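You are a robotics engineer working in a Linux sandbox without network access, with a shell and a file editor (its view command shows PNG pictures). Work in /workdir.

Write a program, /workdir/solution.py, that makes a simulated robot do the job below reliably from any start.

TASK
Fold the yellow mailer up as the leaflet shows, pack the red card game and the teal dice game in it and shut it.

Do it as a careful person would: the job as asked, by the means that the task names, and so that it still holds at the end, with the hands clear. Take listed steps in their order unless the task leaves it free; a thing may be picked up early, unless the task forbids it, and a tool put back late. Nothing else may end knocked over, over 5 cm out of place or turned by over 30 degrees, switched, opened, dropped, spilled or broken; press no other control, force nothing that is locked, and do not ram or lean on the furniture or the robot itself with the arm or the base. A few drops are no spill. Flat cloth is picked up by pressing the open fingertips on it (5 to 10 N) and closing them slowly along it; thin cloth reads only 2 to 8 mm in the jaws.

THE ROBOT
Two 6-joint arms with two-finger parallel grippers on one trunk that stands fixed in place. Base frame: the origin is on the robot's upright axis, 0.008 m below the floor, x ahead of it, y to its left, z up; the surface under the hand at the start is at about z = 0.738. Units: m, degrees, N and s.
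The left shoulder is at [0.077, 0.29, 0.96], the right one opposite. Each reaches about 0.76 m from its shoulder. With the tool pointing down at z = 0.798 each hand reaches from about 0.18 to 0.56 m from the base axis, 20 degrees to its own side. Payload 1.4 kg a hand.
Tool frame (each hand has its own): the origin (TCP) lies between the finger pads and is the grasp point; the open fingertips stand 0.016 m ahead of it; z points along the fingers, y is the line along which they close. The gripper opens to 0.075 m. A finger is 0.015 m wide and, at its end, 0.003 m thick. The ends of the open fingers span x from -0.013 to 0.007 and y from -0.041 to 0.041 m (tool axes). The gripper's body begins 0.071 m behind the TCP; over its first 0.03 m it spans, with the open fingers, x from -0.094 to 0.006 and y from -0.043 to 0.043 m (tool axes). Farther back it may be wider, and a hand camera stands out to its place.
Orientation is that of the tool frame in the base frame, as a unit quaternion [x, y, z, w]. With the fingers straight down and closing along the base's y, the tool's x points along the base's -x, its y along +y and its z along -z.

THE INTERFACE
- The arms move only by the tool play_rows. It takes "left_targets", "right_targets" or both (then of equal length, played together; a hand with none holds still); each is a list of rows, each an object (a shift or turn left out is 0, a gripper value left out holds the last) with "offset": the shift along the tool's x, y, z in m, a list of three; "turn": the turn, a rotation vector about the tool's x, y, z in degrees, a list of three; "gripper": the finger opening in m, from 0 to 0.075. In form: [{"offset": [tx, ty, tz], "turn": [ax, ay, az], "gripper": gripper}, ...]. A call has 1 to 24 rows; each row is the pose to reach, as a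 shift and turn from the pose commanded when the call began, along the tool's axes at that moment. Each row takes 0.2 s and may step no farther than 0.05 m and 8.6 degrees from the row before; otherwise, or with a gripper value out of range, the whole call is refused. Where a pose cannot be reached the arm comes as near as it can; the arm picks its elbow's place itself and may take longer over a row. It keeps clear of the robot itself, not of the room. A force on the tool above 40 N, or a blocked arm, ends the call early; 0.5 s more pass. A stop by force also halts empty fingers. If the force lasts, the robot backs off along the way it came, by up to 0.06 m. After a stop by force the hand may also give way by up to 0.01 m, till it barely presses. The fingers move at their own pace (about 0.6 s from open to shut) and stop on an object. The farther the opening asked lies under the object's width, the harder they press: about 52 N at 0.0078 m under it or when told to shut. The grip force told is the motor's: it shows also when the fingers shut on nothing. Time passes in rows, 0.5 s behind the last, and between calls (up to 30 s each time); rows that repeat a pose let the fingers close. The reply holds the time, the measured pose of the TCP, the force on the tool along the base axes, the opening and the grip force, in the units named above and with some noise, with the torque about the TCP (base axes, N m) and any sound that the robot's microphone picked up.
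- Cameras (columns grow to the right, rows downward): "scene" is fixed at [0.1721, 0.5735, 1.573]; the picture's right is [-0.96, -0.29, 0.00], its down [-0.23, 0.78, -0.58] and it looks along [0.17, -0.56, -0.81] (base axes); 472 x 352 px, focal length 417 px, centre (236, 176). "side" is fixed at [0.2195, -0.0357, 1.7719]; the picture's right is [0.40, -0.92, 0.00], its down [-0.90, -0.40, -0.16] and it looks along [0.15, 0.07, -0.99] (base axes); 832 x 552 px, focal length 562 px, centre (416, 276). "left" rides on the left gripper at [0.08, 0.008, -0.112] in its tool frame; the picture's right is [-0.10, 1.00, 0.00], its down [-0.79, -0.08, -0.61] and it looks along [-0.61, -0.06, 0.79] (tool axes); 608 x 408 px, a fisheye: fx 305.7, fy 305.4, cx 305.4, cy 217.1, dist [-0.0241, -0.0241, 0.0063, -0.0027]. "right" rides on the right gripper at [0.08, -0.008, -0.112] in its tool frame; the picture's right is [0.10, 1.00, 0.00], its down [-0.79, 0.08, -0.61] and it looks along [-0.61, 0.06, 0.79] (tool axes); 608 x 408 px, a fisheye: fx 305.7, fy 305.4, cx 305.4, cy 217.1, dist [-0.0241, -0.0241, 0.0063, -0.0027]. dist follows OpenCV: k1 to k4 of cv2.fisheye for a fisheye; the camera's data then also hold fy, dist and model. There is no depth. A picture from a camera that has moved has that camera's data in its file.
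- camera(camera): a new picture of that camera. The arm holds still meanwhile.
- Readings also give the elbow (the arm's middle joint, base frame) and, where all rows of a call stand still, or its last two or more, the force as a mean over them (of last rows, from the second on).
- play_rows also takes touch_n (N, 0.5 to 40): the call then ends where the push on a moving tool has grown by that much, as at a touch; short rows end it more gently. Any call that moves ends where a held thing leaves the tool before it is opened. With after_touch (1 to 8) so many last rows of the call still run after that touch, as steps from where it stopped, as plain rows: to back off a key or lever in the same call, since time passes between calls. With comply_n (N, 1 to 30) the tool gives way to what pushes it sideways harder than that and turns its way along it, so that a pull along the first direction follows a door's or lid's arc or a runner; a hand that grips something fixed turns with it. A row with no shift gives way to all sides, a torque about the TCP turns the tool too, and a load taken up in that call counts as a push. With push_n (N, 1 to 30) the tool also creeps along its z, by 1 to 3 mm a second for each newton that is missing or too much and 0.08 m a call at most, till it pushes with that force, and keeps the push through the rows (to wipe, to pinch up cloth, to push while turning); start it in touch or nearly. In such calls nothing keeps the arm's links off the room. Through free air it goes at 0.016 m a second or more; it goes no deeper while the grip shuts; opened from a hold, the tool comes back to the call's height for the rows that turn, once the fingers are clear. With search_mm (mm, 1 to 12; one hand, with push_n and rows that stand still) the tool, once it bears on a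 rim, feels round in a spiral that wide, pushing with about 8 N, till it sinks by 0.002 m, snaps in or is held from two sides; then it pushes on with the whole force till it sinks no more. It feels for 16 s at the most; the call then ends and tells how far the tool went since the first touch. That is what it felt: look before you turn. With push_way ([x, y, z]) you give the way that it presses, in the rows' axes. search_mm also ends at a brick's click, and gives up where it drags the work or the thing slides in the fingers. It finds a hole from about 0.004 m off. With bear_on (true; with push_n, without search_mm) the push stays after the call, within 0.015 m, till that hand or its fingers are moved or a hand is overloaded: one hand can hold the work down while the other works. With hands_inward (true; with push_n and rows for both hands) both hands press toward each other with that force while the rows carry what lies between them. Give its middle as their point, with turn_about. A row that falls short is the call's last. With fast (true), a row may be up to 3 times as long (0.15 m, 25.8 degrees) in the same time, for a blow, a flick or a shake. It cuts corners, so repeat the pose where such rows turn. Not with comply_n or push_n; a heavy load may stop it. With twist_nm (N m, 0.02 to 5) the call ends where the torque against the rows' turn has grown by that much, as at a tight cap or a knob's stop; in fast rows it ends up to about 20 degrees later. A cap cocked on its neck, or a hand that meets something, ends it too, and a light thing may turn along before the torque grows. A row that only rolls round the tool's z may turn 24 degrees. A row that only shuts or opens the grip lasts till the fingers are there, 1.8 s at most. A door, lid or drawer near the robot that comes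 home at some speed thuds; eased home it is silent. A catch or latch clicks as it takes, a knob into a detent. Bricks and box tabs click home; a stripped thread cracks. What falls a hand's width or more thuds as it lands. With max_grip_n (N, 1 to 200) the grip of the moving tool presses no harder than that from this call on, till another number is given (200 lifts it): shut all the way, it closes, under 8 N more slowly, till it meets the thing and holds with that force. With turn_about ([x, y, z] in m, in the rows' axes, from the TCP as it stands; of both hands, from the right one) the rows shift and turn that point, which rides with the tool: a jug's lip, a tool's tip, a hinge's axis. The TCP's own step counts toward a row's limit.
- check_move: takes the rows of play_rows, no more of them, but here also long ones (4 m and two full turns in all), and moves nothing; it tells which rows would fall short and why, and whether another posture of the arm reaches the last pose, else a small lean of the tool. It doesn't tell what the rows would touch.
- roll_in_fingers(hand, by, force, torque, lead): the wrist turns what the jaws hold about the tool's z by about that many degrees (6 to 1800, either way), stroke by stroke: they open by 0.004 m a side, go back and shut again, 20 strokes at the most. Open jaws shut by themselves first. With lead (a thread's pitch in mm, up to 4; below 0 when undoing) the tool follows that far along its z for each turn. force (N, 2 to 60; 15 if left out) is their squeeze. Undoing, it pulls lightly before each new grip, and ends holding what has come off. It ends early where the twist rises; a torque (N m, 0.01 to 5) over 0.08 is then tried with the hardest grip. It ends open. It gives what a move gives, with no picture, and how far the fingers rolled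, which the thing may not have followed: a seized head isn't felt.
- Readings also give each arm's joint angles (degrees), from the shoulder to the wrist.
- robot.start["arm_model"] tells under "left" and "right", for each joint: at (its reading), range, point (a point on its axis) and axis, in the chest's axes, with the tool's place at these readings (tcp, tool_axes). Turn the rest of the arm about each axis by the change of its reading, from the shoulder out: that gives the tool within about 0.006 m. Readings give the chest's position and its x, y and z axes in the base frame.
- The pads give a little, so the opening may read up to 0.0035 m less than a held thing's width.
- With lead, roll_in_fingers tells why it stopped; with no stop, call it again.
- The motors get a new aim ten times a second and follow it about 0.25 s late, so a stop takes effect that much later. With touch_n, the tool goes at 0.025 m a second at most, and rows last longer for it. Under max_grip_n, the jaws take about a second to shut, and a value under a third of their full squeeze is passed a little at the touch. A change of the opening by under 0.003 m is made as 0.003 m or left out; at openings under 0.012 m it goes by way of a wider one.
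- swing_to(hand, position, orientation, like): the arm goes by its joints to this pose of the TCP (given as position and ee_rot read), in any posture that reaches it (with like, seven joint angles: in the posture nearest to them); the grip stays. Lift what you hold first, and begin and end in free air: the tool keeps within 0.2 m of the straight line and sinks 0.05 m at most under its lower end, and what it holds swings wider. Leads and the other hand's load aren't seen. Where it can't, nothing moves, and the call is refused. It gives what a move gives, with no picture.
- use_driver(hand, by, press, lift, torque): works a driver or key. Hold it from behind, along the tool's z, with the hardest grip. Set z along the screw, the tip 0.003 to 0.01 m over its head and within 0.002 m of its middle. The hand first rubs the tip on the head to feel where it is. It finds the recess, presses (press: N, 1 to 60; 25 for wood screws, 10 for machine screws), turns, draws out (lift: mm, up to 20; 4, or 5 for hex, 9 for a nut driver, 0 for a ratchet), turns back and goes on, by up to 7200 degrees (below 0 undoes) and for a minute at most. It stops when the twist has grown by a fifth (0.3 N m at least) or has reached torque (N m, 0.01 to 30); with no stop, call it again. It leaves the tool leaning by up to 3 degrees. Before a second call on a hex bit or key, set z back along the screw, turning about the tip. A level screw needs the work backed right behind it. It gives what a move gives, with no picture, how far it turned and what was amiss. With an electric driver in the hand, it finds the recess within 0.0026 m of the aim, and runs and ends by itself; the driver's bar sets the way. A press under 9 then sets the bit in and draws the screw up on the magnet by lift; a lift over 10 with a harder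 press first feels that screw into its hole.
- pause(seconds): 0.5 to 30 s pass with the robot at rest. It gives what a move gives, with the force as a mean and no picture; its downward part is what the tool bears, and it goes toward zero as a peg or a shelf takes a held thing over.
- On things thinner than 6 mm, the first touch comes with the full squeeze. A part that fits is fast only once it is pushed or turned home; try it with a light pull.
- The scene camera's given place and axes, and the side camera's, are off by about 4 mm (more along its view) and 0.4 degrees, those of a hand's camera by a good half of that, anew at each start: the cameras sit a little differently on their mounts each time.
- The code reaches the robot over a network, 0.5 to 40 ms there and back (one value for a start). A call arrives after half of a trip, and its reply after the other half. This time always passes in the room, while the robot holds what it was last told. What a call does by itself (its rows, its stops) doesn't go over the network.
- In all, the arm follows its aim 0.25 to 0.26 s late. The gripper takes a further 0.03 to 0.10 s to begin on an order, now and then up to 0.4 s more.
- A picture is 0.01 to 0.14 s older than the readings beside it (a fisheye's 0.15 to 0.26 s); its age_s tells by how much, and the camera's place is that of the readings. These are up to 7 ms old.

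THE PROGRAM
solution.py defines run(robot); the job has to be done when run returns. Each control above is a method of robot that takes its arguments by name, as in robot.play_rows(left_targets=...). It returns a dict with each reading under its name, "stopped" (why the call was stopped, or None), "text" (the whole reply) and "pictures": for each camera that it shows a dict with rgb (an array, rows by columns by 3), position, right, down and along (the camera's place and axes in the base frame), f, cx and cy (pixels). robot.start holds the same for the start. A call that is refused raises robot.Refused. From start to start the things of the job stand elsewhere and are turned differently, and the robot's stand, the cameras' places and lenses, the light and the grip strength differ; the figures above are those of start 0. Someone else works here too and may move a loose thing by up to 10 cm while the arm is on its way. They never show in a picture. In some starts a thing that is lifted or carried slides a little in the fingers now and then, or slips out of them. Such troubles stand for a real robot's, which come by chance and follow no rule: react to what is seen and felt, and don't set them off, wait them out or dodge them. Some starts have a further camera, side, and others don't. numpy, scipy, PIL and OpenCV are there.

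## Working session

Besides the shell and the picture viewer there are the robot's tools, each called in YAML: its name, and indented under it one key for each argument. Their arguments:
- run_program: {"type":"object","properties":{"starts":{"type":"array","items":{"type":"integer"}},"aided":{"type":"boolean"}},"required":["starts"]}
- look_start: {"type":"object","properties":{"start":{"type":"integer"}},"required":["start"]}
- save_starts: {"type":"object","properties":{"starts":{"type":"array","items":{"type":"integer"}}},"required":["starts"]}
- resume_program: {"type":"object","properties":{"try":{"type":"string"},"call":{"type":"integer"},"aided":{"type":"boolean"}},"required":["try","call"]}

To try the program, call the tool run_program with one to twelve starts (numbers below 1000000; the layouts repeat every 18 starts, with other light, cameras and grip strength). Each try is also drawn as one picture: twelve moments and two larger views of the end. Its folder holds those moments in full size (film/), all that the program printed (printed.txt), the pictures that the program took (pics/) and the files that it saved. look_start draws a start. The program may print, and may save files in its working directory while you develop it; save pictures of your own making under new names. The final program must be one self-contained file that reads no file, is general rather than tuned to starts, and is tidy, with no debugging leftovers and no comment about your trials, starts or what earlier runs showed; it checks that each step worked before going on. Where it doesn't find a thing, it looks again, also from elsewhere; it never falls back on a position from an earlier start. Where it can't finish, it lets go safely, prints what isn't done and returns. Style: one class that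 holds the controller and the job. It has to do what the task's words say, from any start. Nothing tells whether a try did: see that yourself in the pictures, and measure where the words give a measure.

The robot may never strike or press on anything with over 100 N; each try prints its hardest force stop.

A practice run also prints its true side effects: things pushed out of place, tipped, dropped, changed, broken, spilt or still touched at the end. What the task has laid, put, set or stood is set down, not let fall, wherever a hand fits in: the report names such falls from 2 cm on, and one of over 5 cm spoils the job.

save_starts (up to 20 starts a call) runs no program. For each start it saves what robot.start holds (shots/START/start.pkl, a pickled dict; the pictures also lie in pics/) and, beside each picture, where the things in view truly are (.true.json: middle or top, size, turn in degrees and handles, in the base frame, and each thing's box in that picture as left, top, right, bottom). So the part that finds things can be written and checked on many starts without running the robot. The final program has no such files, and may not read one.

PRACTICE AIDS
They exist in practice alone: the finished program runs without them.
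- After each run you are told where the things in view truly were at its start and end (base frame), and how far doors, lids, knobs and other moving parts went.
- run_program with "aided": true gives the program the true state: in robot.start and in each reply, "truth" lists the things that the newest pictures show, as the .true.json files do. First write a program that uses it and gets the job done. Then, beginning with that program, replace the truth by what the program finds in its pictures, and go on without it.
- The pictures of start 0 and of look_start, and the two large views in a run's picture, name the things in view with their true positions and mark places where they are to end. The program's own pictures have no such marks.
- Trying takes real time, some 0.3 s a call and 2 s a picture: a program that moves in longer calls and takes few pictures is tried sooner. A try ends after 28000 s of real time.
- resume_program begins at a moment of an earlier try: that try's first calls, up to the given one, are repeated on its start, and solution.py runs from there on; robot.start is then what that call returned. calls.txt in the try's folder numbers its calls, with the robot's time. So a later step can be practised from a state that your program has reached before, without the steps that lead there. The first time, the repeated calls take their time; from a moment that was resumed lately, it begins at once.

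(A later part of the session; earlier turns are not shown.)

```bash
cd /workdir && cat src/p4_job.py | head -420
```

```text
    # ---- The job

    def find_blank(self):
        """Look down on the table from one place after another until the flat blank is found."""
        for side in HAND:
            self.swing(side, at(390, 150, 240, tilt=15, pitch=15, gap=OPEN))
        for ahead, across in ((390, 0), (450, 0), (390, 110), (390, -110)):
            self.state[:4] = 0, 0, TABLE_GUESS, 0
            self.go({side: [at(ahead, 140 + side * across, 230, tilt=15, pitch=15, gap=OPEN)] for side in HAND})
            views = dict(zip(HAND, self.snap(*HAND)))
            self.state = self.search_table(views.values(), self.state)
            sightings = [(side, self.sight_blank(view)) for side, view in views.items()]
            if all(one for _, one in sightings):
                self.fit_arms(sightings)
                return sightings
        raise RuntimeError('the flat mailer was not found')

    def calibrate(self):
        """View the flat blank from several sides to learn where each hand truly is."""
        for _ in range(3):
            sightings, views = self.find_blank(), {side: [] for side in HAND}
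            centre = [np.clip(self.state[0], 310, 390), np.clip(self.state[1], -70, 70), self.state[2]]
            for point in (at(130, 130, 110, 5, 20, 0, OPEN), at(60, 110, 100, 45, 25, -25, OPEN),
                          at(20, 140, 90, 10, 5, 65, OPEN), at(90, 110, 110, 60, 5, 75, OPEN),
                          at(10, 120, 70, 35, 15, 30, OPEN), at(110, 140, 80, 30, 0, -20, OPEN)):
                self.go({side: [waypoint_of(side, self.frame, tool_at(side, pose(origin=centre), point), OPEN)]
                         for side in HAND})
                for side, view in zip(HAND, self.snap(*HAND)):
                    views[side].append(view)
                    sightings.append((side, self.sight_blank(view)))
            sightings = [(side, one) for side, one in sightings if one]
            misfit = self.fit_arms(sightings, [(side, tip) for side in HAND for tip in self.sight_fingers(views[side])])
            if len(sightings) >= 12 and misfit.max() < 4:
                return
        raise RuntimeError('the hands could not be calibrated on the blank')

    def hold(self, side, point=at(25, 20, CARD, 38, 20, 90)):
        """Pin the mailer to the table, by the middle of its floor unless another place is given."""
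        self.pin = standing(point) + pushing(w=-20)
        self.hover({side: self.pin})
        self.land({side: self.pin})

    def park(self, side):
        aside = tool_at(side, pose(origin=[0, self.state[1] / 2, self.state[2]]), at(360, 280, 150, 25, 10, 60))
        self.go({side: [waypoint_of(side, self.frame, aside, OPEN)]}, step=40)

    def nick(self, side, anchor, width, angle):
        """Get a panel off the table: one finger stands on its crease, the other nips its edge and carries it up."""
        def rocked(by):
            return np.r_[turned(anchor, anchor[:3], Y if anchor[7] > 0 else X, by)[:8], anchor[8:]]

        anchor = standing(anchor) + at(0, 0, 0, gap=min(width + 8, OPEN), force=(3 * (anchor[4] > 0), -3 * (anchor[3] > 0), -18))
        self.park(-side)
        self.hover({side: rocked(-3.2)})
        self.land({side: rocked(-3.2)})
        self.play({side: [(self.command[side], width - 4)] * 2}, max_grip_n=15)
        anchor[:2], anchor[6] = self.where(side, anchor[7])[:2], self.read_gap(side)
        self.gap[side] = anchor[6]
        self.go({side: [rocked(-3.2)]})
        self.grip(15, side)
        self.go({side: [rocked(angle / 2), rocked(angle)]}, step=5)
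        self.wait(2.5)
        self.go({side: [rocked(16)]})
        self.gripping.clear()
        self.go({side: [unloaded(rocked(16)) + at(0, 0, 0, gap=12)]}, max_grip_n=200)
        self.rise(side, height=50)

    def slide(self, goal):
        """Drag the mailer to another place and turn (x, y, yaw), with the fingertips on its floor or its side walls."""
        floor = standing(at(35 if self.angle('back') < 60 else 5, 66, CARD, 35, 4, 85, force=-8 * Z))
        presses = {side: floor for side in HAND if self.angle('outer', side) < 80}
        if presses:
            self.hover(presses)
            self.land(presses)
        for side in HAND.keys() - presses:
            self.hold_rim(side, 9)
        grips = {side: np.r_[self.where(side)[:2], self.target(side)[2:]] for side in HAND}
        self.state[[0, 1, 3]] = goal
        for drag in (3.5, 4.2, 5, 6):
            ways = {side: (grip - self.where(side))[:2] for side, grip in grips.items()}
            if max(map(np.linalg.norm, ways.values())) < 4:
                break
            ends = {side: grips[side] + pushing(*drag * way / max(np.linalg.norm(way), 9)) for side, way in ways.items()}
            self.go({side: [np.r_[self.target(side)[:8], end[8:]], end] for side, end in ends.items()}, step=8)
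        self.rise(*HAND)

    def make_room(self, ahead, *sides):
        """Bring the mailer this far ahead, in reach of both hands and with these sides well clear of the games."""
        def cost(place):
            x, y, yaw = place
            total = ((x - ahead) / 13) ** 2 + (y / 45) ** 2 + ((yaw - y / 12) / 5) ** 2
            for game in self.games.values():
                corners = (carry(game['pose'], CUBE * game['size']) - [x, y, 0]) @ turn(Z, yaw)
                side = LEFT if game['pose'][1, 3] > self.state[1] else RIGHT
                if self.angle('outer', side) < 80:
                    total += (max(SIDE_TIP + (42 if side in sides else 10) - (side * corners[:, 1]).min(), 0) / 6) ** 2
            return total

        for _ in range(3):
            goal = min(((ahead, y, y / 12) for y in range(-130, 131, 5)), key=cost)
            if cost(self.state[[0, 1, 3]]) < cost(goal) + 1.5:
                return
            self.slide(goal)
            self.look()

    def lift_lid(self, side):
        """With a finger under the wing that has been bent up, raise the lid and the back wall a first time."""
        def under(a):
            return swung(fork + at(0, 0, 0, pitch=-18 * ramp(a, 30, 90), force=(0, -0.5, 2.2 * ramp(a, 0, 25))), 'back', a, 0.3)

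        fork = standing(at(195, 103, 1.5, 57, 20, gap=50, finger=1))
        self.hold(-side, at(16, 30, CARD, 42, np.interp(self.state[0], (260, 360), (6, 20)), 90))
        self.hover({side: fork + at(0, 37, 0)}, 50)
        self.go({side: [fork + at(0, 37, 14), fork + at(0, 35, 1), fork + pushing(v=-1)]}, step=8)
        self.bend(side, under, 0, 92, 36, 22)
        self.go({side: [self.target(side, 1) + at(-12, 55, 16)]}, step=15)
        self.rise(-side)

    def crease_back(self, side):
        """Raise the lid, pinch it and press the back wall far over the floor while the lid leans away."""
        def under(a, across=80.0):
            radius, tilt, gap = blend(a, {45: (112, 68, 70), 82: (100, 60, 34)})
            force = np.interp(a, (rest, rest + 45), (0, 210)) / radius * Z
            return swung(at(HALF_DEPTH + radius, across, -4 * ramp(-a, -90, -45), tilt, 0, a, gap, 1, force), 'back', a)

        def pinched(a, lean=None, gap=CARD, out=0.0):
            lean = np.interp(a, (90, 108, 163), (90, 102, 96)) if lean is None else lean
            ahead, down = blend(a, {90: (2.5, 6), 115: (3, 11), 135: (2.5, 11), 151: (2, 18), 163: (2, 20)})
            point = at(HALF_DEPTH, 80 + out, 101.5 + 0.58 * out, 60, 0, 90, gap)
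            point = swung(swung(swung(point, 'back', -90, 1), 'lid', lean - a, 1), 'back', a, 1)
            return point + at(0, 0, higher, force=(-ahead, 0, -down))

        rest, higher = self.angle('back') + 0.43 * self.angle('lid'), 0.0
        self.hold(-side, at(20, 186, CARD, 38, 0, 90, OPEN))
        self.hover({side: under(rest - 8, 165)})
        self.go({side: [under(rest - 8, 165), under(rest - 8)]}, step=15)
        if not self.bend(side, under, rest - 8, 82, stride=22):
            raise RuntimeError('the back wall would not rise')
        self.go({side: [unloaded(pinched(90, gap=34))]})
        self.grip(40, side)
        if self.read_gap(side) < 1.2:
            raise RuntimeError('the lid was missed')
        higher = self.where(side)[2] - pinched(90)[2]
        self.bend(side, pinched, 90, 163, stride=10, dwell=1.5)
        self.go({side: [unloaded(pinched(a, 60 + a / 4)) for a in (150, 135, 120, 108)]}, step=10)
        self.gripping.clear()
        self.go({side: [unloaded(pinched(92, 72, 55, out)) for out in (0, 95)]}, step=12)
        self.rise(-side)

    def crease_front(self, side):
        """Bend the front wall so far over the floor that it springs back to upright."""
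        def against(a):
            upright = ramp(a, 15, 85)
            effort = np.interp(a, (rest, rest + 25, 128, 140), (0, 4, 4, 12))
            force = effort * (Z + X * np.tan(np.radians(np.clip(85 - a, 12, 55))))
            point = swung(at(-123 + 8 * upright, 26, -3 * upright, 45, 12, 90, force=force), 'front', a)
            return point + at(-4, 0, -3) * (1 - upright)

        rest = max(self.angle('front'), 11)
        self.hold(-side, at(25, 30, CARD, 42, 20, 90))
        self.hover({side: against(rest) + at(-14, 0, 0)})
        self.go({side: [against(rest) + at(-14, 0, 14), against(rest) + at(-10, 0, 0), against(rest)]}, step=10)
        self.bend(side, against, rest, 143, 78, 10, dwell=5)
        self.go({side: [self.target(side) + at(-10, 0, 40)]})
        self.rise(-side)

    def crease_back_ear(self, side):
        """Bend a back ear far in, in two strokes, so that it stays along the floor's edge."""
        def against(a):
            flat = at(78, EAR_HINGE + 46, -5, force=1.5 * ramp(a, rest, rest + 15) * Z)
            return swung(swung(flat, 'back ear', a), 'back', 85) + at(13 * ramp(rest - a, 5, 25) * (rest < 0), 0, 0)

        rest = self.angle('back ear', side)
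        self.hold(-side)
        if rest < 40:
            self.stroke(side, lambda a: against(a) + at(0, 0, 0, *blend(a, {-50: (46, 1), 0: (44, -5), 45: (50, -3), 100: (48, 30)})),
                        rest - 25, 105, 50)
            rest = 50
        self.stroke(side, lambda a: against(a) + at(0, 0, 0, np.interp(a, (90, 150), (38, 45)), 22, 90), rest - 20, 170, 70)
        self.square(side, 'back')

    def crease_front_ear(self, side):
        """Bend a front ear far in with one finger, while the other one backs the wall."""
        def against(a):
            flat = at(-79 - 5 * ramp(a, 20, 80), EAR_HINGE + 45, -3.5, force=1.5 * ramp(a, rest, rest + 15) * Z)
            point = swung(swung(flat, 'front ear', a), 'front', 87)
            gap = max(point[0] + np.interp(a, (100, 140), (80, 69)), 0)
            tilt, pitch = blend(a, {10: (34, 16), 65: (45, 7), 160: (47, 3)})
            return point + at(3 - 6 * ramp(a, 0, 180), 0, 0, tilt, pitch, 90, gap, 1)

        rest = self.angle('front ear', side)
        self.hold(-side)
        self.stroke(side, against, rest - 28, 170, 65)
        self.square(side, 'front')

    def stroke(self, side, path, first, last, back):
        """Reach in from the side, bend a panel along its path, and leave outward and upward."""
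        def outside(point, up):
            return unloaded(point) + at(0, 172 - point[1], up)

        self.hover({side: outside(path(first), 0)})
        self.go({side: [outside(path(first), 15), path(first)]}, step=12)
        self.bend(side, path, first, last, back, 16)
        self.go({side: [outside(self.target(side), 30), outside(self.target(side), 55)]})

    def square(self, side, wall):
        """Push the front or back wall upright again after the work on its ear has left it leaning out."""
        point = at(-102, 66, -4, 45, 12, 90) if wall == 'front' else at(97, 78, -6, 66, -3)
        if self.angle('outer', -side) < 80:
            self.stroke(side, lambda a: swung(point + pushing(w=1.8 * ramp(a, 70, 88)), wall, a), 52, 94, 68)
        self.rise(-side, height=80)

    def roll_wall(self, side):
        """Raise a side wall, roll its inner half over the ears and pinch the halves together till the tabs click.

        Past upright the finger presses near the wall's narrow top, since that has to fold fully for the tabs to go in.
        """
        def against(a, more=0.0):
            outer, top, place, tilt, pitch, push, pull = blend(a, {
                10: (0, 0, 206, 38, 0, 0.5, -0.5), 55: (20, 6, 199, 54, 0, 1.5, -0.9),
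                110: (70, 9, 188, 45, 15, 1.5, -1), 150: (90, 22, 181, 28, 25, 3.7, 0),
                190: (90, 58, 179, 15, 26, 5, 2), 230: (90, 96, 182, 5, 26, 5.5, 3),
                250: (90, 97, 198, 0, 26, 3.2, 2)})
            point = at(-4, place, -3, force=(0, pull, push + more))
            point = swung(swung(swung(point, 'inner', a - outer - top), 'top', top), 'outer', outer)
            gap = ramp(a, 115, 140) * (107 - point[1]) / np.cos(np.radians(tilt))
            return point + at(0, 0, 0, tilt, pitch, 0, gap, -1)

        rest, rolled, more = self.angle('outer', side), 0.0, 0.0
        self.hold(-side)
        if rest < 25:
            under = standing(np.r_[-4, 205, 1, against(10)[3:]])
            self.hover({side: under + at(0, 23, 0)}, 50)
            self.go({side: [under + at(0, 23, 14), under + at(0, 22, 0), under + pushing(v=-0.5)]}, step=8)
        else:
            behind = at(-4, 141, -3, 55, 15, 0, 55, 1, force=2 * Z)
            self.hover({side: swung(behind, 'outer', rest - 20)})
            self.go({side: [unloaded(swung(behind, 'outer', rest - 20))]}, step=12)
            self.bend(side, lambda a: swung(behind, 'outer', a), rest - 20, 88)
            rolled = 90 + self.angle('top', side) + self.angle('inner', side)
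        for a in (25, 45, 65, 85, 105, 125, 145, 160, 175, 190, 205, 220, 232, 234, 236, 250):
            if a > rolled:
                self.go({side: [against(a, more)]}, step=7)
                missing = (against(a) - self.where(side, -1))[1:3]
                more = np.clip(more + 0.1 * missing @ polar(1, a + 90), -1.5, 3)
                if np.linalg.norm(missing) > 22:
                    raise RuntimeError('a side wall would not roll over')
        self.seat_tabs(side)
        self.rise(-side, height=80)

    def seat_tabs(self, side):
        """Pinch the rolled wall flat, then ease the pinch and stroke down, so that the tabs drop into their slots."""
        self.clicks, pinch = 0, at(self.where(side)[0], 90, 14, 0, 26)
        self.go({side: [pinch + at(0, 0, 0, gap=self.gap[side])], -side: [unloaded(self.pin) + pushing(w=-5)]})
        for gap in (10, 9, 11, 12):
            self.jaws(5, side)
            self.jaws(gap, side)
            self.go({side: [pinch + at(0, 0, -6, gap=gap, force=(0, 2, -8))]}, step=6)
            self.go({side: [pinch + at(0, 0, 0, gap=gap)]})
            if self.clicks:
                break
        self.jaws(30, side)
        self.go({side: [at(-30, 88, 80, 0, 26, 0, 30), at(-40, 150, 110, 15, 20, 0, 30)]}, step=12)

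    def pinch(self, side, grasp, lid):
        """Take a flap of the lid between the pads, and bring the lid to this angle. grasp is for an upright lid."""
        held = turned(grasp, *LID_CREASE, lid)
        entry = np.r_[turned(grasp, *LID_CREASE, self.angle('lid'))[:3], held[3:]]
        self.go({side: [withdrawn(entry, 110, 70), withdrawn(entry, 60, 70)]})
        self.go({side: [withdrawn(entry, 0, 70)]}, step=12)
        self.grip(45, side)
        if self.read_gap(side) < 1.2:
            raise RuntimeError('a flap of the lid was missed')
        self.go({side: [held]}, step=10)
        self.state[FOLD['lid']] = lid

    def let_go(self, side, gap=40.0, distance=70.0):
        self.jaws(gap, side)
        self.go({side: [withdrawn(self.target(side), distance)]}, step=15)

    def crease_wing(self, side):
        """Turn a wing in, then squeeze it almost flat against the lid, so that it springs back to square."""
        def against(a):
            point = turned(at(67, 120, 137, 68, 0, 90, force=-3.5 * ramp(a, 48, 105) * X), *WING_CREASE, a, 0)
            gap = np.interp(a, (95, 130), (78, 69)) - point[0]
            return turned(np.r_[point[:6], max(gap, 26), -1, 0, point[9:]], *LID_CREASE, -4)

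        tuck, wing = at(64, 48, 203, 65, 0, 90, CARD, force=-2 * Z), at(64, 96, 133, 60, 0, 90, CARD)
        rest = self.angle('wing', side)
        self.pinch(-side, tuck + at(0, 0, 0, pitch=2, yaw=4), -4)
        if rest < 42:
            self.pinch(side, turned(wing, *WING_CREASE, rest), -4)
            self.go({side: [turned(turned(wing, *WING_CREASE, a), *LID_CREASE, -4) for a in (45, 70, 90, 108, 85, 62)]})
            self.let_go(side)
        self.go({side: [withdrawn(against(20), 45) - at(30, 0, 0), withdrawn(against(20), 30), against(20)]})
        wipe = [against(a) for a in range(30, 151, 10)]
        self.go({side: wipe, -side: [self.target(-side) + pushing(v=point[9]) for point in wipe]}, step=7)
        self.jaws(10, side)
        self.jaws(OPEN, side)
        free = turned(at(72, 55, 137, 68, 0, 90, OPEN, 1), *LID_CREASE, -4)
        self.go({side: [free, withdrawn(free, 110)]}, step=15)
        self.go({-side: [unloaded(turned(tuck, *LID_CREASE, -15, 0.6))]}, step=10)
        self.let_go(-side)

    def hold_rim(self, side, force=17.0):
        """Pin the tray by the top of a side wall: the lower finger feels for the wall, the upper one presses."""
        rim = at(-15, 88, 71, 72, 8, 0, 20, -1)
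        self.go({side: [rim + at(0, 55, 30), rim + at(0, 20, 0)]})
        self.settle(side)
        self.go({side: [rim, rim + at(0, 0, -7), rim + at(0, 0, -7, force=-force * Z)]}, step=6)

    def crease_tuck(self, side):
        """Turn the tuck flap forward while the lid leans back under it."""
        tuck = at(64, -12, 203, 55, 0, 90, CARD)
        self.hold_rim(-side)
        self.pinch(side, tuck, 0)
        self.go({side: [turned(turned(tuck, *TUCK_CREASE, a), *LID_CREASE, lid)
                        for a, lid in ((30, -6), (60, -18), (85, -28), (105, -38), (128, -48), (100, -36), (76, -22))]})
        self.let_go(side)
        self.rise(-side, height=25)

    def shut_lid(self, side):
        """One finger on the tuck brings the lid down and the tuck in behind the front wall; the other shuts it."""
        def on_tuck(lid, tuck):
            normal = (40 * ramp(tuck, rest - 2, rest + 4) + 2.5 * max(tuck - rest, 0)) / 32
            lever, across = polar(LID_LENGTH, tuck)
            along = (200 * ramp(lid, start - 10, 45) * (normal > 0) - normal * (32 + lever)) / across
            point = at(HALF_DEPTH + 2.5, -38, TUCK_CREASE[0][2] + 38 - 6 * ramp(lid, 0, 45), force=(-normal, 0, along))
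            point = turned(turned(point, *TUCK_CREASE, tuck, 0), *LID_CREASE, lid, 0)
            return point + at(0, 0, 0, np.interp(lid, (0, 55), (42, 25)), 22, 90, 58, -1)

        def on_lid(lid, press):
            point = turned(at(HALF_DEPTH + 4, -38, HEIGHT + 63, force=-press * X), *LID_CREASE, lid, 0)
            return point + at(0, 0, 0, 25, np.interp(lid, (74, 80), (16, 0)), 90, np.interp(lid, (74, 80), (58, OPEN)), 1)

        rest, start = self.angle('tuck'), self.angle('lid')
        self.hold_rim(-side)
        above = on_tuck(start, rest - 30)
        self.go({side: [above + at(-20, 150, 30), above + at(0, 0, 25), above]})
        self.settle(side, within=2)
        course = [(start, rest), *((lid, rest + 10) for lid in np.arange(start + 4, 52, 9)),
                  *((56, tuck) for tuck in np.linspace(rest + 12, 120, 7)), *((lid, 120) for lid in (57, 61, 65, 69, 72))]
        if not self.steer(side, [on_tuck(*angles) for angles in course]):
            raise RuntimeError('the tuck could not be steered in')
        self.go({side: [on_lid(74, 4) + pushing(u=4)]}, step=6)
        self.go({side: [on_lid(80, 5), on_lid(90, 6), on_lid(90, 15)]}, step=6)
        self.rise(*HAND)

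    def grasp_for(self, side, game):
        """The waypoint at which a hand takes a game across its narrow way, with its wrist least twisted."""
        options = []
        for half in (0, 180):
            lying = game['pose'] @ pose(turn(Z, half))
            options.append(tool_at(side, lying, at(0, 0, max(5 - game['size'][2] / 2, game['size'][2] / 2 - 19), pitch=28)))
        return waypoint_of(side, self.frame, min(options, key=lambda tool: abs(arm_joints(side, tool)[5] + 10)), OPEN)

    def pack(self, colour):
        """Take a game, looking at it again on the way, and set it down in its half of the tray."""
        self.find_games(colour)
        game = self.games[colour]
        side = LEFT if game['pose'][1, 3] > self.state[1] else RIGHT
        taken = [carry(np.linalg.inv(self.frame), self.games[other]['pose'][:3, 3])[1] for other in self.packed - {colour}]
        half = -np.sign(taken[0]) if taken else side
        self.park(-side)
        for _ in range(4):
            self.hover({side: self.grasp_for(side, game)}, 70 + game['size'][2])
            game, before = self.sight_game(*self.snap(side), colour), game
            if game is None:
                raise RuntimeError('a game is no longer where it was')
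            if np.linalg.norm(game['pose'][:3, 3] - before['pose'][:3, 3]) < 8:
                break
        grasp = self.grasp_for(side, game)
        self.go({side: [grasp + at(0, 0, 35)]}, step=15)
        self.settle(side, within=2)
        self.go({side: [grasp]}, step=8)
        if self.where(side)[2] > grasp[2] + 9:
            raise RuntimeError('the fingers came down on a game')
        self.grip(14, side)
        grasp[6] = self.read_gap(side)
        bed = at(4, 33 * half * side, grasp[2] + CARD, 0, 28, 0, grasp[6])
        beside = np.r_[-15, np.clip(grasp[1], bed[1], 190), bed[2] + 75, (grasp[3:] + 2 * bed[3:]) / 3]
        for point in (grasp + at(0, 0, 78), beside, bed + at(-4, 0, 75), bed + at(-4, 0, 40), bed + at(0, 0, 6)):
            if abs(self.read_gap(side) - game['size'][1]) > 7:
                raise RuntimeError('a game is not in the fingers')
            self.go({side: [point]}, step=12)
            self.settle(side, within=3)
        self.go({side: [bed, bed + pushing(w=-3), bed]}, step=5)
        self.jaws(bed[6] + 11, side)
        self.rise(side, height=85)

    def check_games(self, views):
        """Note which games lie flat in the tray, clear of the wings' and the tuck's way."""
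        for colour in GAMES:
            seen = [game for game in (self.sight_game(view, colour) for view in views) if game]
            self.packed.discard(colour)
            if seen:
                game = self.games[colour] = min(seen, key=lambda one: one['misfit'])
                if game['size'][2] < HEIGHT - CARD and self.in_tray(carry(game['pose'], CUBE * game['size']) - self.frame[:3, 0] * 6, 4):
                    self.packed.add(colour)

    def insist(self, what, done, action, expected):
        """Do a step and look at what came of it, until it is done."""
        for _ in range(5):
            if done():
                return
            try:
                action()
            except (RuntimeError, self.robot.Refused):
                self.back_off()
            views = self.look(expected)
            if what in GAMES:
                self.check_games(views)
        if not done():
            raise RuntimeError(f'no success with {what}')

    def fold(self, least, expected, action, *arguments):
        """Repeat an action until the first of the expected folds has reached the least angle."""
        name = next(iter(expected))
        self.insist(name, lambda: self.state[FOLD[name]] >= least, lambda: action(*arguments), expected)
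```

```bash
cd /workdir && sed -n 420,470p src/p4_job.py; cat src/dev.py; cat e14.py; cat build.py; cat lg.sh
```

```text
    def raise_ends(self):
        """Raise the front and back walls.

        The flat blank reaches from the table's edge almost to the leaflet. So it is pushed farther back only once
        its lid is up, and its front edge is nipped well inside or beyond the table's edge.
        """
        start = self.state[0]
        self.ahead = max(385, start - 52)
        if start > 415:
            self.make_room(self.ahead, *HAND)
        side = LEFT if carry(self.frame, [230, 0, 0])[1] > 0 else RIGHT
        for _ in range(3):
            if self.angle('back') < 22:
                self.fold(10, {('wing', side): 17}, self.nick, side, at(197, 75, CARD, pitch=36, finger=-1), 57, 42)
                self.fold(22, {'back': 33, 'lid': 0, ('wing', side): 19}, self.lift_lid, side)
        self.make_room(max(self.ahead, start + 45) if start < 368 else min(self.ahead, start - 35), *HAND)
        near = LEFT if self.state[1] > 0 else RIGHT
        self.fold(9, {'front': 17}, self.nick, near, at(-56, 50, CARD, 24, 0, 90, finger=1), 67, 44)
        self.make_room(self.ahead, *HAND)
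        self.fold(80, {'front': 88, ('front ear', LEFT): -19, ('front ear', RIGHT): -19}, self.crease_front, -near)
        self.fold(74, {'back': 86, 'lid': -26, ('back ear', LEFT): -37, ('back ear', RIGHT): -37, ('wing', near): 7},
                  self.crease_back, near)

    def raise_sides(self):
        for side in HAND:
            self.fold(9, {('inner', side): 18}, self.nick, side, at(-10, 149, CARD, pitch=17, finger=-1), 66, 44)
        near = LEFT if self.state[1] > 0 else RIGHT
        for side in (-near, near):
            self.make_room(self.ahead, side)
            self.fold(72, {('back ear', side): 87, 'back': 88, 'lid': -26}, self.crease_back_ear, side)
            self.fold(72, {('front ear', side): 87, 'front': 88}, self.crease_front_ear, side)
            self.fold(80, {(name, side): LATCHED[name] for name in ('outer', 'top', 'inner')}, self.roll_wall, side)

    def pack_games(self):
        self.make_room(self.ahead)
        for colour in GAMES:
            self.insist(colour, lambda: colour in self.packed, lambda: self.pack(colour), {})

    def close(self):
        for side in HAND:
            self.fold(76, {('wing', side): 88, 'lid': -18, 'tuck': 6}, self.crease_wing, side)
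        near = LEFT if self.state[1] > 0 else RIGHT
        self.fold(45, {'tuck': 62, 'lid': -20}, self.crease_tuck, near)
        self.fold(80, {'lid': 90, 'tuck': 90}, self.shut_lid, near)


import re, pickle, base64, builtins, time, traceback, zlib
np.set_printoptions(suppress=True, precision=1, linewidth=200)
AB={'right outer wall':('outer',-1),'right wall top':('top',-1),'right inner wall':('inner',-1),'left outer wall':('outer',1),'left wall top':('top',1),'left inner wall':('inner',1),'front wall':'front','back wall':'back','left front ear':('front ear',1),'right front ear':('front ear',-1),'left back ear':('back ear',1),'right back ear':('back ear',-1),'lid':'lid','left lid wing':('wing',1),'right lid wing':('wing',-1),'tuck flap':'tuck'}
def short(n): return n if isinstance(n,str) else ('L' if n[1]>0 else 'R')+''.join(w[0] for w in n[0].split())
def log(*a):
    with open('log.txt','a') as f: builtins.print(re.sub(r'(?<=\S) +',' ',re.sub(r'\[ +','[',' '.join(map(str,a)))),file=f)
def true_angles(r): return {AB[t['name'][14:]]:t['now'] for t in r.get('truth',[]) if 'now' in t and t['name'][14:] in AB}
def true_thing(r,n): return next((t for t in r.get('truth',[]) if t['name']==n),None)
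class Counted:
    def __init__(s,robot,n=0): s.r=robot; s.n=n; s.start=robot.start; s.Refused=robot.Refused; s.last=robot.start
    def __getattr__(s,k):
        def f(**kw):
            s.n+=1; o=s.last=getattr(s.r,k)(**kw)
            if o.get('stopped'): log('  STOP',s.n,o['stopped'][11:70],o['left_ft_force'],o['right_ft_force'])
            for key in o:
                if not any(w in key for w in('position','ee_rot','force','moment','width','joint','elbow','chest','time','text','stopped','pictures','truth','taken','stops so')): log('  KEY',s.n,key,str(o[key])[:400])
            return o
        return f
class Dev(MailerJob):
    VERB=False; prev={}
    def __init__(s,robot,saved=None):
        MailerJob.__init__(s,Counted(robot)); s.shots=[]; s.marks={}; s.tag=''
        if saved:
            d=pickle.loads(zlib.decompress(base64.b64decode(saved))); s.robot.n=d.pop('n'); s.__dict__.update(d)
    def mark(s,name):
        d={k:v for k,v in s.__dict__.items() if k not in('robot','reading','shots','marks','views')}; d['n']=s.robot.n
        s.marks[name]=(s.robot.n,base64.b64encode(zlib.compress(pickle.dumps(d)))); pickle.dump(s.marks,open('marks.pkl','wb')); s.tag=name
    def truth(s,changes=False):
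        r=s.robot.last; m=true_thing(r,'yellow mailer'); A=true_angles(r); d={short(k):f'={A[k]+.001:.0f}' for k in NAMES if k in A}
        if m: d['M']=f"{np.round(np.array(m['centre'])*1000).astype(int)} {m['yaw']+90:.0f}"+(f" tilt{m['tilt']}" if m['tilt'] else '')
        o=' '.join(k+v for k,v in d.items() if v!=(Dev.prev.get(k,'=0') if changes else '=0')); Dev.prev.update(d); return o
    def note(s,tag,*sides,finger=0):
        log(tag,*[f"{HAND[h][0]}{s.where(h,finger)[:3]} e{(s.where(h,finger)-s.target(h,finger))[:3]} g{s.read_gap(h):.1f}" for h in sides],s.truth())
    def shoot(s,side):
        v=MailerJob.shoot(s,side)
        s.shots.append(dict(side=side,tag=s.tag,n=s.robot.n,lens=v['lens'],reading={k:x for k,x in s.reading.items() if k not in('pictures','text')},truth=s.robot.last.get('truth'),state=s.state.copy(),error={k:x.copy() for k,x in s.error.items()}))
        return v
    def fit_arms(s,x,f=()):
        t=time.process_time(); m=MailerJob.fit_arms(s,x,f); len(x)>2 and log('fit %.1f'%m.max(),len(x),s.state[:4],len(f))
        return m
    def tlook(s,subject=(10,0,30),eye=(-120,240,270)):
        s.go({h:[np.maximum(unloaded(s.target(h)),at(-999,110,110,-99,-99,-999)),viewpoint(eye,subject)] for h in HAND},step=40); V=[]
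        for h in HAND:
            s.learn_lag(h,.2); V.append(s.shoot(h))
            for k,a in true_angles(s.robot.last).items(): s.state[FOLD[k]]=a
        sp=np.zeros(20); sp[[0,1,3,6]]=20,20,8,8; sp[[4,5]]=8*(s.state[FOLD['outer',1]]<80)
        st,res=s.align(V,s.state,sp,np.r_[1.5,1.5,1.5,.3,.3,.3],(30,20,12,8,5,3,3)); log('look',st[:7],'d',(st-s.state)[[0,1,3]],'%.2f %d'%s.agreement(res),s.truth()); s.state=st; s.agree=s.agreement(res)[0]
    def go(s,paths,step=25.,**kw):
        o=MailerJob.go(s,paths,step,**kw)
        if s.VERB:
            log(f' {s.robot.n}',*[f"{HAND[h][0]}{np.round(s.where(h,p[-1][7])[:3]).astype(int)} e{np.round((s.where(h,p[-1][7])-p[-1])[:3]).astype(int)} F{s.felt(h)} g{s.read_gap(h):.{1 if s.read_gap(h)<12 else 0}f}" for h,p in paths.items()],s.truth(True))
        return o
    trace=[]
    def look(s,expected=None):
        n=len(s.shots); old=s.state.copy()
        try: V=MailerJob.look(s,expected)
        finally:
            A={}
            for sh in s.shots[n:]: sh['expected']=expected; A.update(true_angles(sh) if sh['truth'] else {})
            k=list(expected or {}); d=(s.state-old)[[0,1,3]]
            log(f"{s.robot.n}",*[f"{short(q)}={s.state[FOLD[q]]:.0f}"+(f"/{A[q]:.0f}!" if abs(s.state[FOLD[q]]-A.get(q,np.nan))>5 else '') for q in k+[q for q in FOLD if q not in k] if q in k[:1] or abs(s.state[FOLD[q]]-A.get(q,np.nan))>5 or abs(s.state[FOLD[q]]-(expected or {}).get(q,old[FOLD[q]]))>8],f'ag{s.agree:.2f}x{len(s.shots)-n}'*int(s.agree<.75 or len(s.shots)-n>2),f'at{np.round(s.state[[0,1,3]]).astype(int)}d{np.round(d).astype(int)}'*int(not k or np.abs(d).max()>5))
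        return V
    def measure(s,*a):
        o=MailerJob.measure(s,*a); s.agree=o[1]; return o
    VSTEP=(); STOP=None; LIMIT=9
    def insist(s,what,done,action,expected):
        name=f"{short(what)}{expected.get(what,'')}"; c=[0]
        def act():
            c[0]+=1
            if name==s.STOP or c[0]>s.LIMIT: s.mark(name+"'"*(c[0]-1)); raise SystemError('halt '+name)
            s.mark(name+"'"*(c[0]-1)); s.VERB=any(name.startswith(v) for v in s.VSTEP)
            try: action()
            except Exception as e: log('  FAIL',name,s.robot.n,str(e)[:80],[f'{f.name}' for f in traceback.extract_tb(e.__traceback__)][2:]); raise
            finally: s.VERB=False
            if 'outer' in what: log('clicks',s.clicks)
        MailerJob.insist(s,what,done,act,expected)
    def make_room(s,*a):
        s.mark('room%d'%s.robot.n); s.VERB='room' in s.VSTEP; MailerJob.make_room(s,*a); s.VERB=False
    def check_games(s,v):
        MailerJob.check_games(s,v); log(s.packed,*[f"{np.round(carry(np.linalg.inv(s.frame),g['pose'][:3,3])).astype(int)}m{g['misfit']:.1f}" for g in s.games.values()])
    def jaws(s,f,*h):
        MailerJob.jaws(s,f,*h)
        if s.VERB: log(' jaws',f,[round(s.read_gap(k),1) for k in h],s.truth(True))
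    def grip(s,f,*h):
        MailerJob.grip(s,f,*h)
        if s.VERB: log(' grip',[round(s.read_gap(k),1) for k in h],s.truth(True))
    def play(s,plan,*a,**kw):
        o=None
        try: MailerJob.play(s,plan,*a,**kw)
        finally:
          for h in plan: Dev.trace.append(dict(n=s.robot.n,h=h,ok=o,rows=np.array([arm_joints(h,t) for t,_ in plan[h]]),q=s.read_joints(h),aim=s.aim[h].copy(),force=s.force[h].copy(),head=s.heading[h].copy(),tag=s.tag,gap=s.read_gap(h),truth={**true_angles(s.robot.last),**{k:np.r_[np.array(m['centre'])*1000,m['yaw']+90*(k=='M'),m['tilt']] for k,m in (('M',true_thing(s.robot.last,'yellow mailer')),('red',true_thing(s.robot.last,'red card game')),('teal',true_thing(s.robot.last,'teal dice game'))) if m}},ft=s.reading[HAND[h]+'_ft_force']))
        return o
    def steps(s,side,path,tag='',**kw):
        for p in path:
            s.go({side:[p]},**kw); s.note(f'  {tag}',side,finger=p[7])
def run(robot):
    j=Dev(robot,SAVED); j.tag=TAG
    try: experiment(j)
    except Exception as e: log('EXC',repr(e),[f'{f.name}:{f.lineno}' for f in traceback.extract_tb(e.__traceback__)][1:])
    log('END t',j.reading['time'],'calls',j.robot.n,j.truth())
    pickle.dump(Dev.trace,open('trace.pkl','wb')); pickle.dump(j.shots,open('shots.pkl','wb'))
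def both(*p): return {h:list(p) for h in HAND}
def tframe(j):
    m=true_thing(j.robot.last,'yellow mailer'); j.state[:2]=np.array(m['centre'][:2])*1000; j.state[3]=m['yaw']+90
def experiment(j):
    Dev.LIMIT=2
    j.calibrate(); j.mark('cal'); j.find_games(*GAMES); j.look(); j.raise_ends(); j.raise_sides(); j.pack_games(); j.close()
"""build.py exp.py [try mark]  -> solution.py (dev);  build.py final"""
import sys,glob,pickle
core=''.join(open(f).read() for f in sorted(glob.glob('/workdir/src/p*.py')))
open('/workdir/core.py','w').write(core+open('/workdir/src/dev.py').read())
if len(sys.argv)>1 and sys.argv[1]=='final':
    open('/workdir/solution.py','w').write(core.rstrip()+'\n\n\ndef run(robot):\n    MailerJob(robot).run()\n')
elif len(sys.argv)>1:
    saved=None
    if len(sys.argv)>2:
        n,saved=pickle.load(open(f'/workdir/runs/{sys.argv[2]}/marks.pkl','rb'))[sys.argv[3]]; print('resume',sys.argv[2],'call',n)
    open('/workdir/solution.py','w').write(core+open('/workdir/src/dev.py').read()+f'SAVED={saved!r}\nTAG={(sys.argv[3:]+[""])[0]!r}\n'+open(sys.argv[1]).read())
n=${1:-$(ls runs | tail -1 | cut -d_ -f1)}; for d in runs/${n}_*; do echo -n "${d#runs/}: "; sed -E 's/ +$//; s/ e\[[^]]*\]//g' $d/log.txt | tr '\n' '|' | cut -c1-${2:-1500}; echo; done
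```

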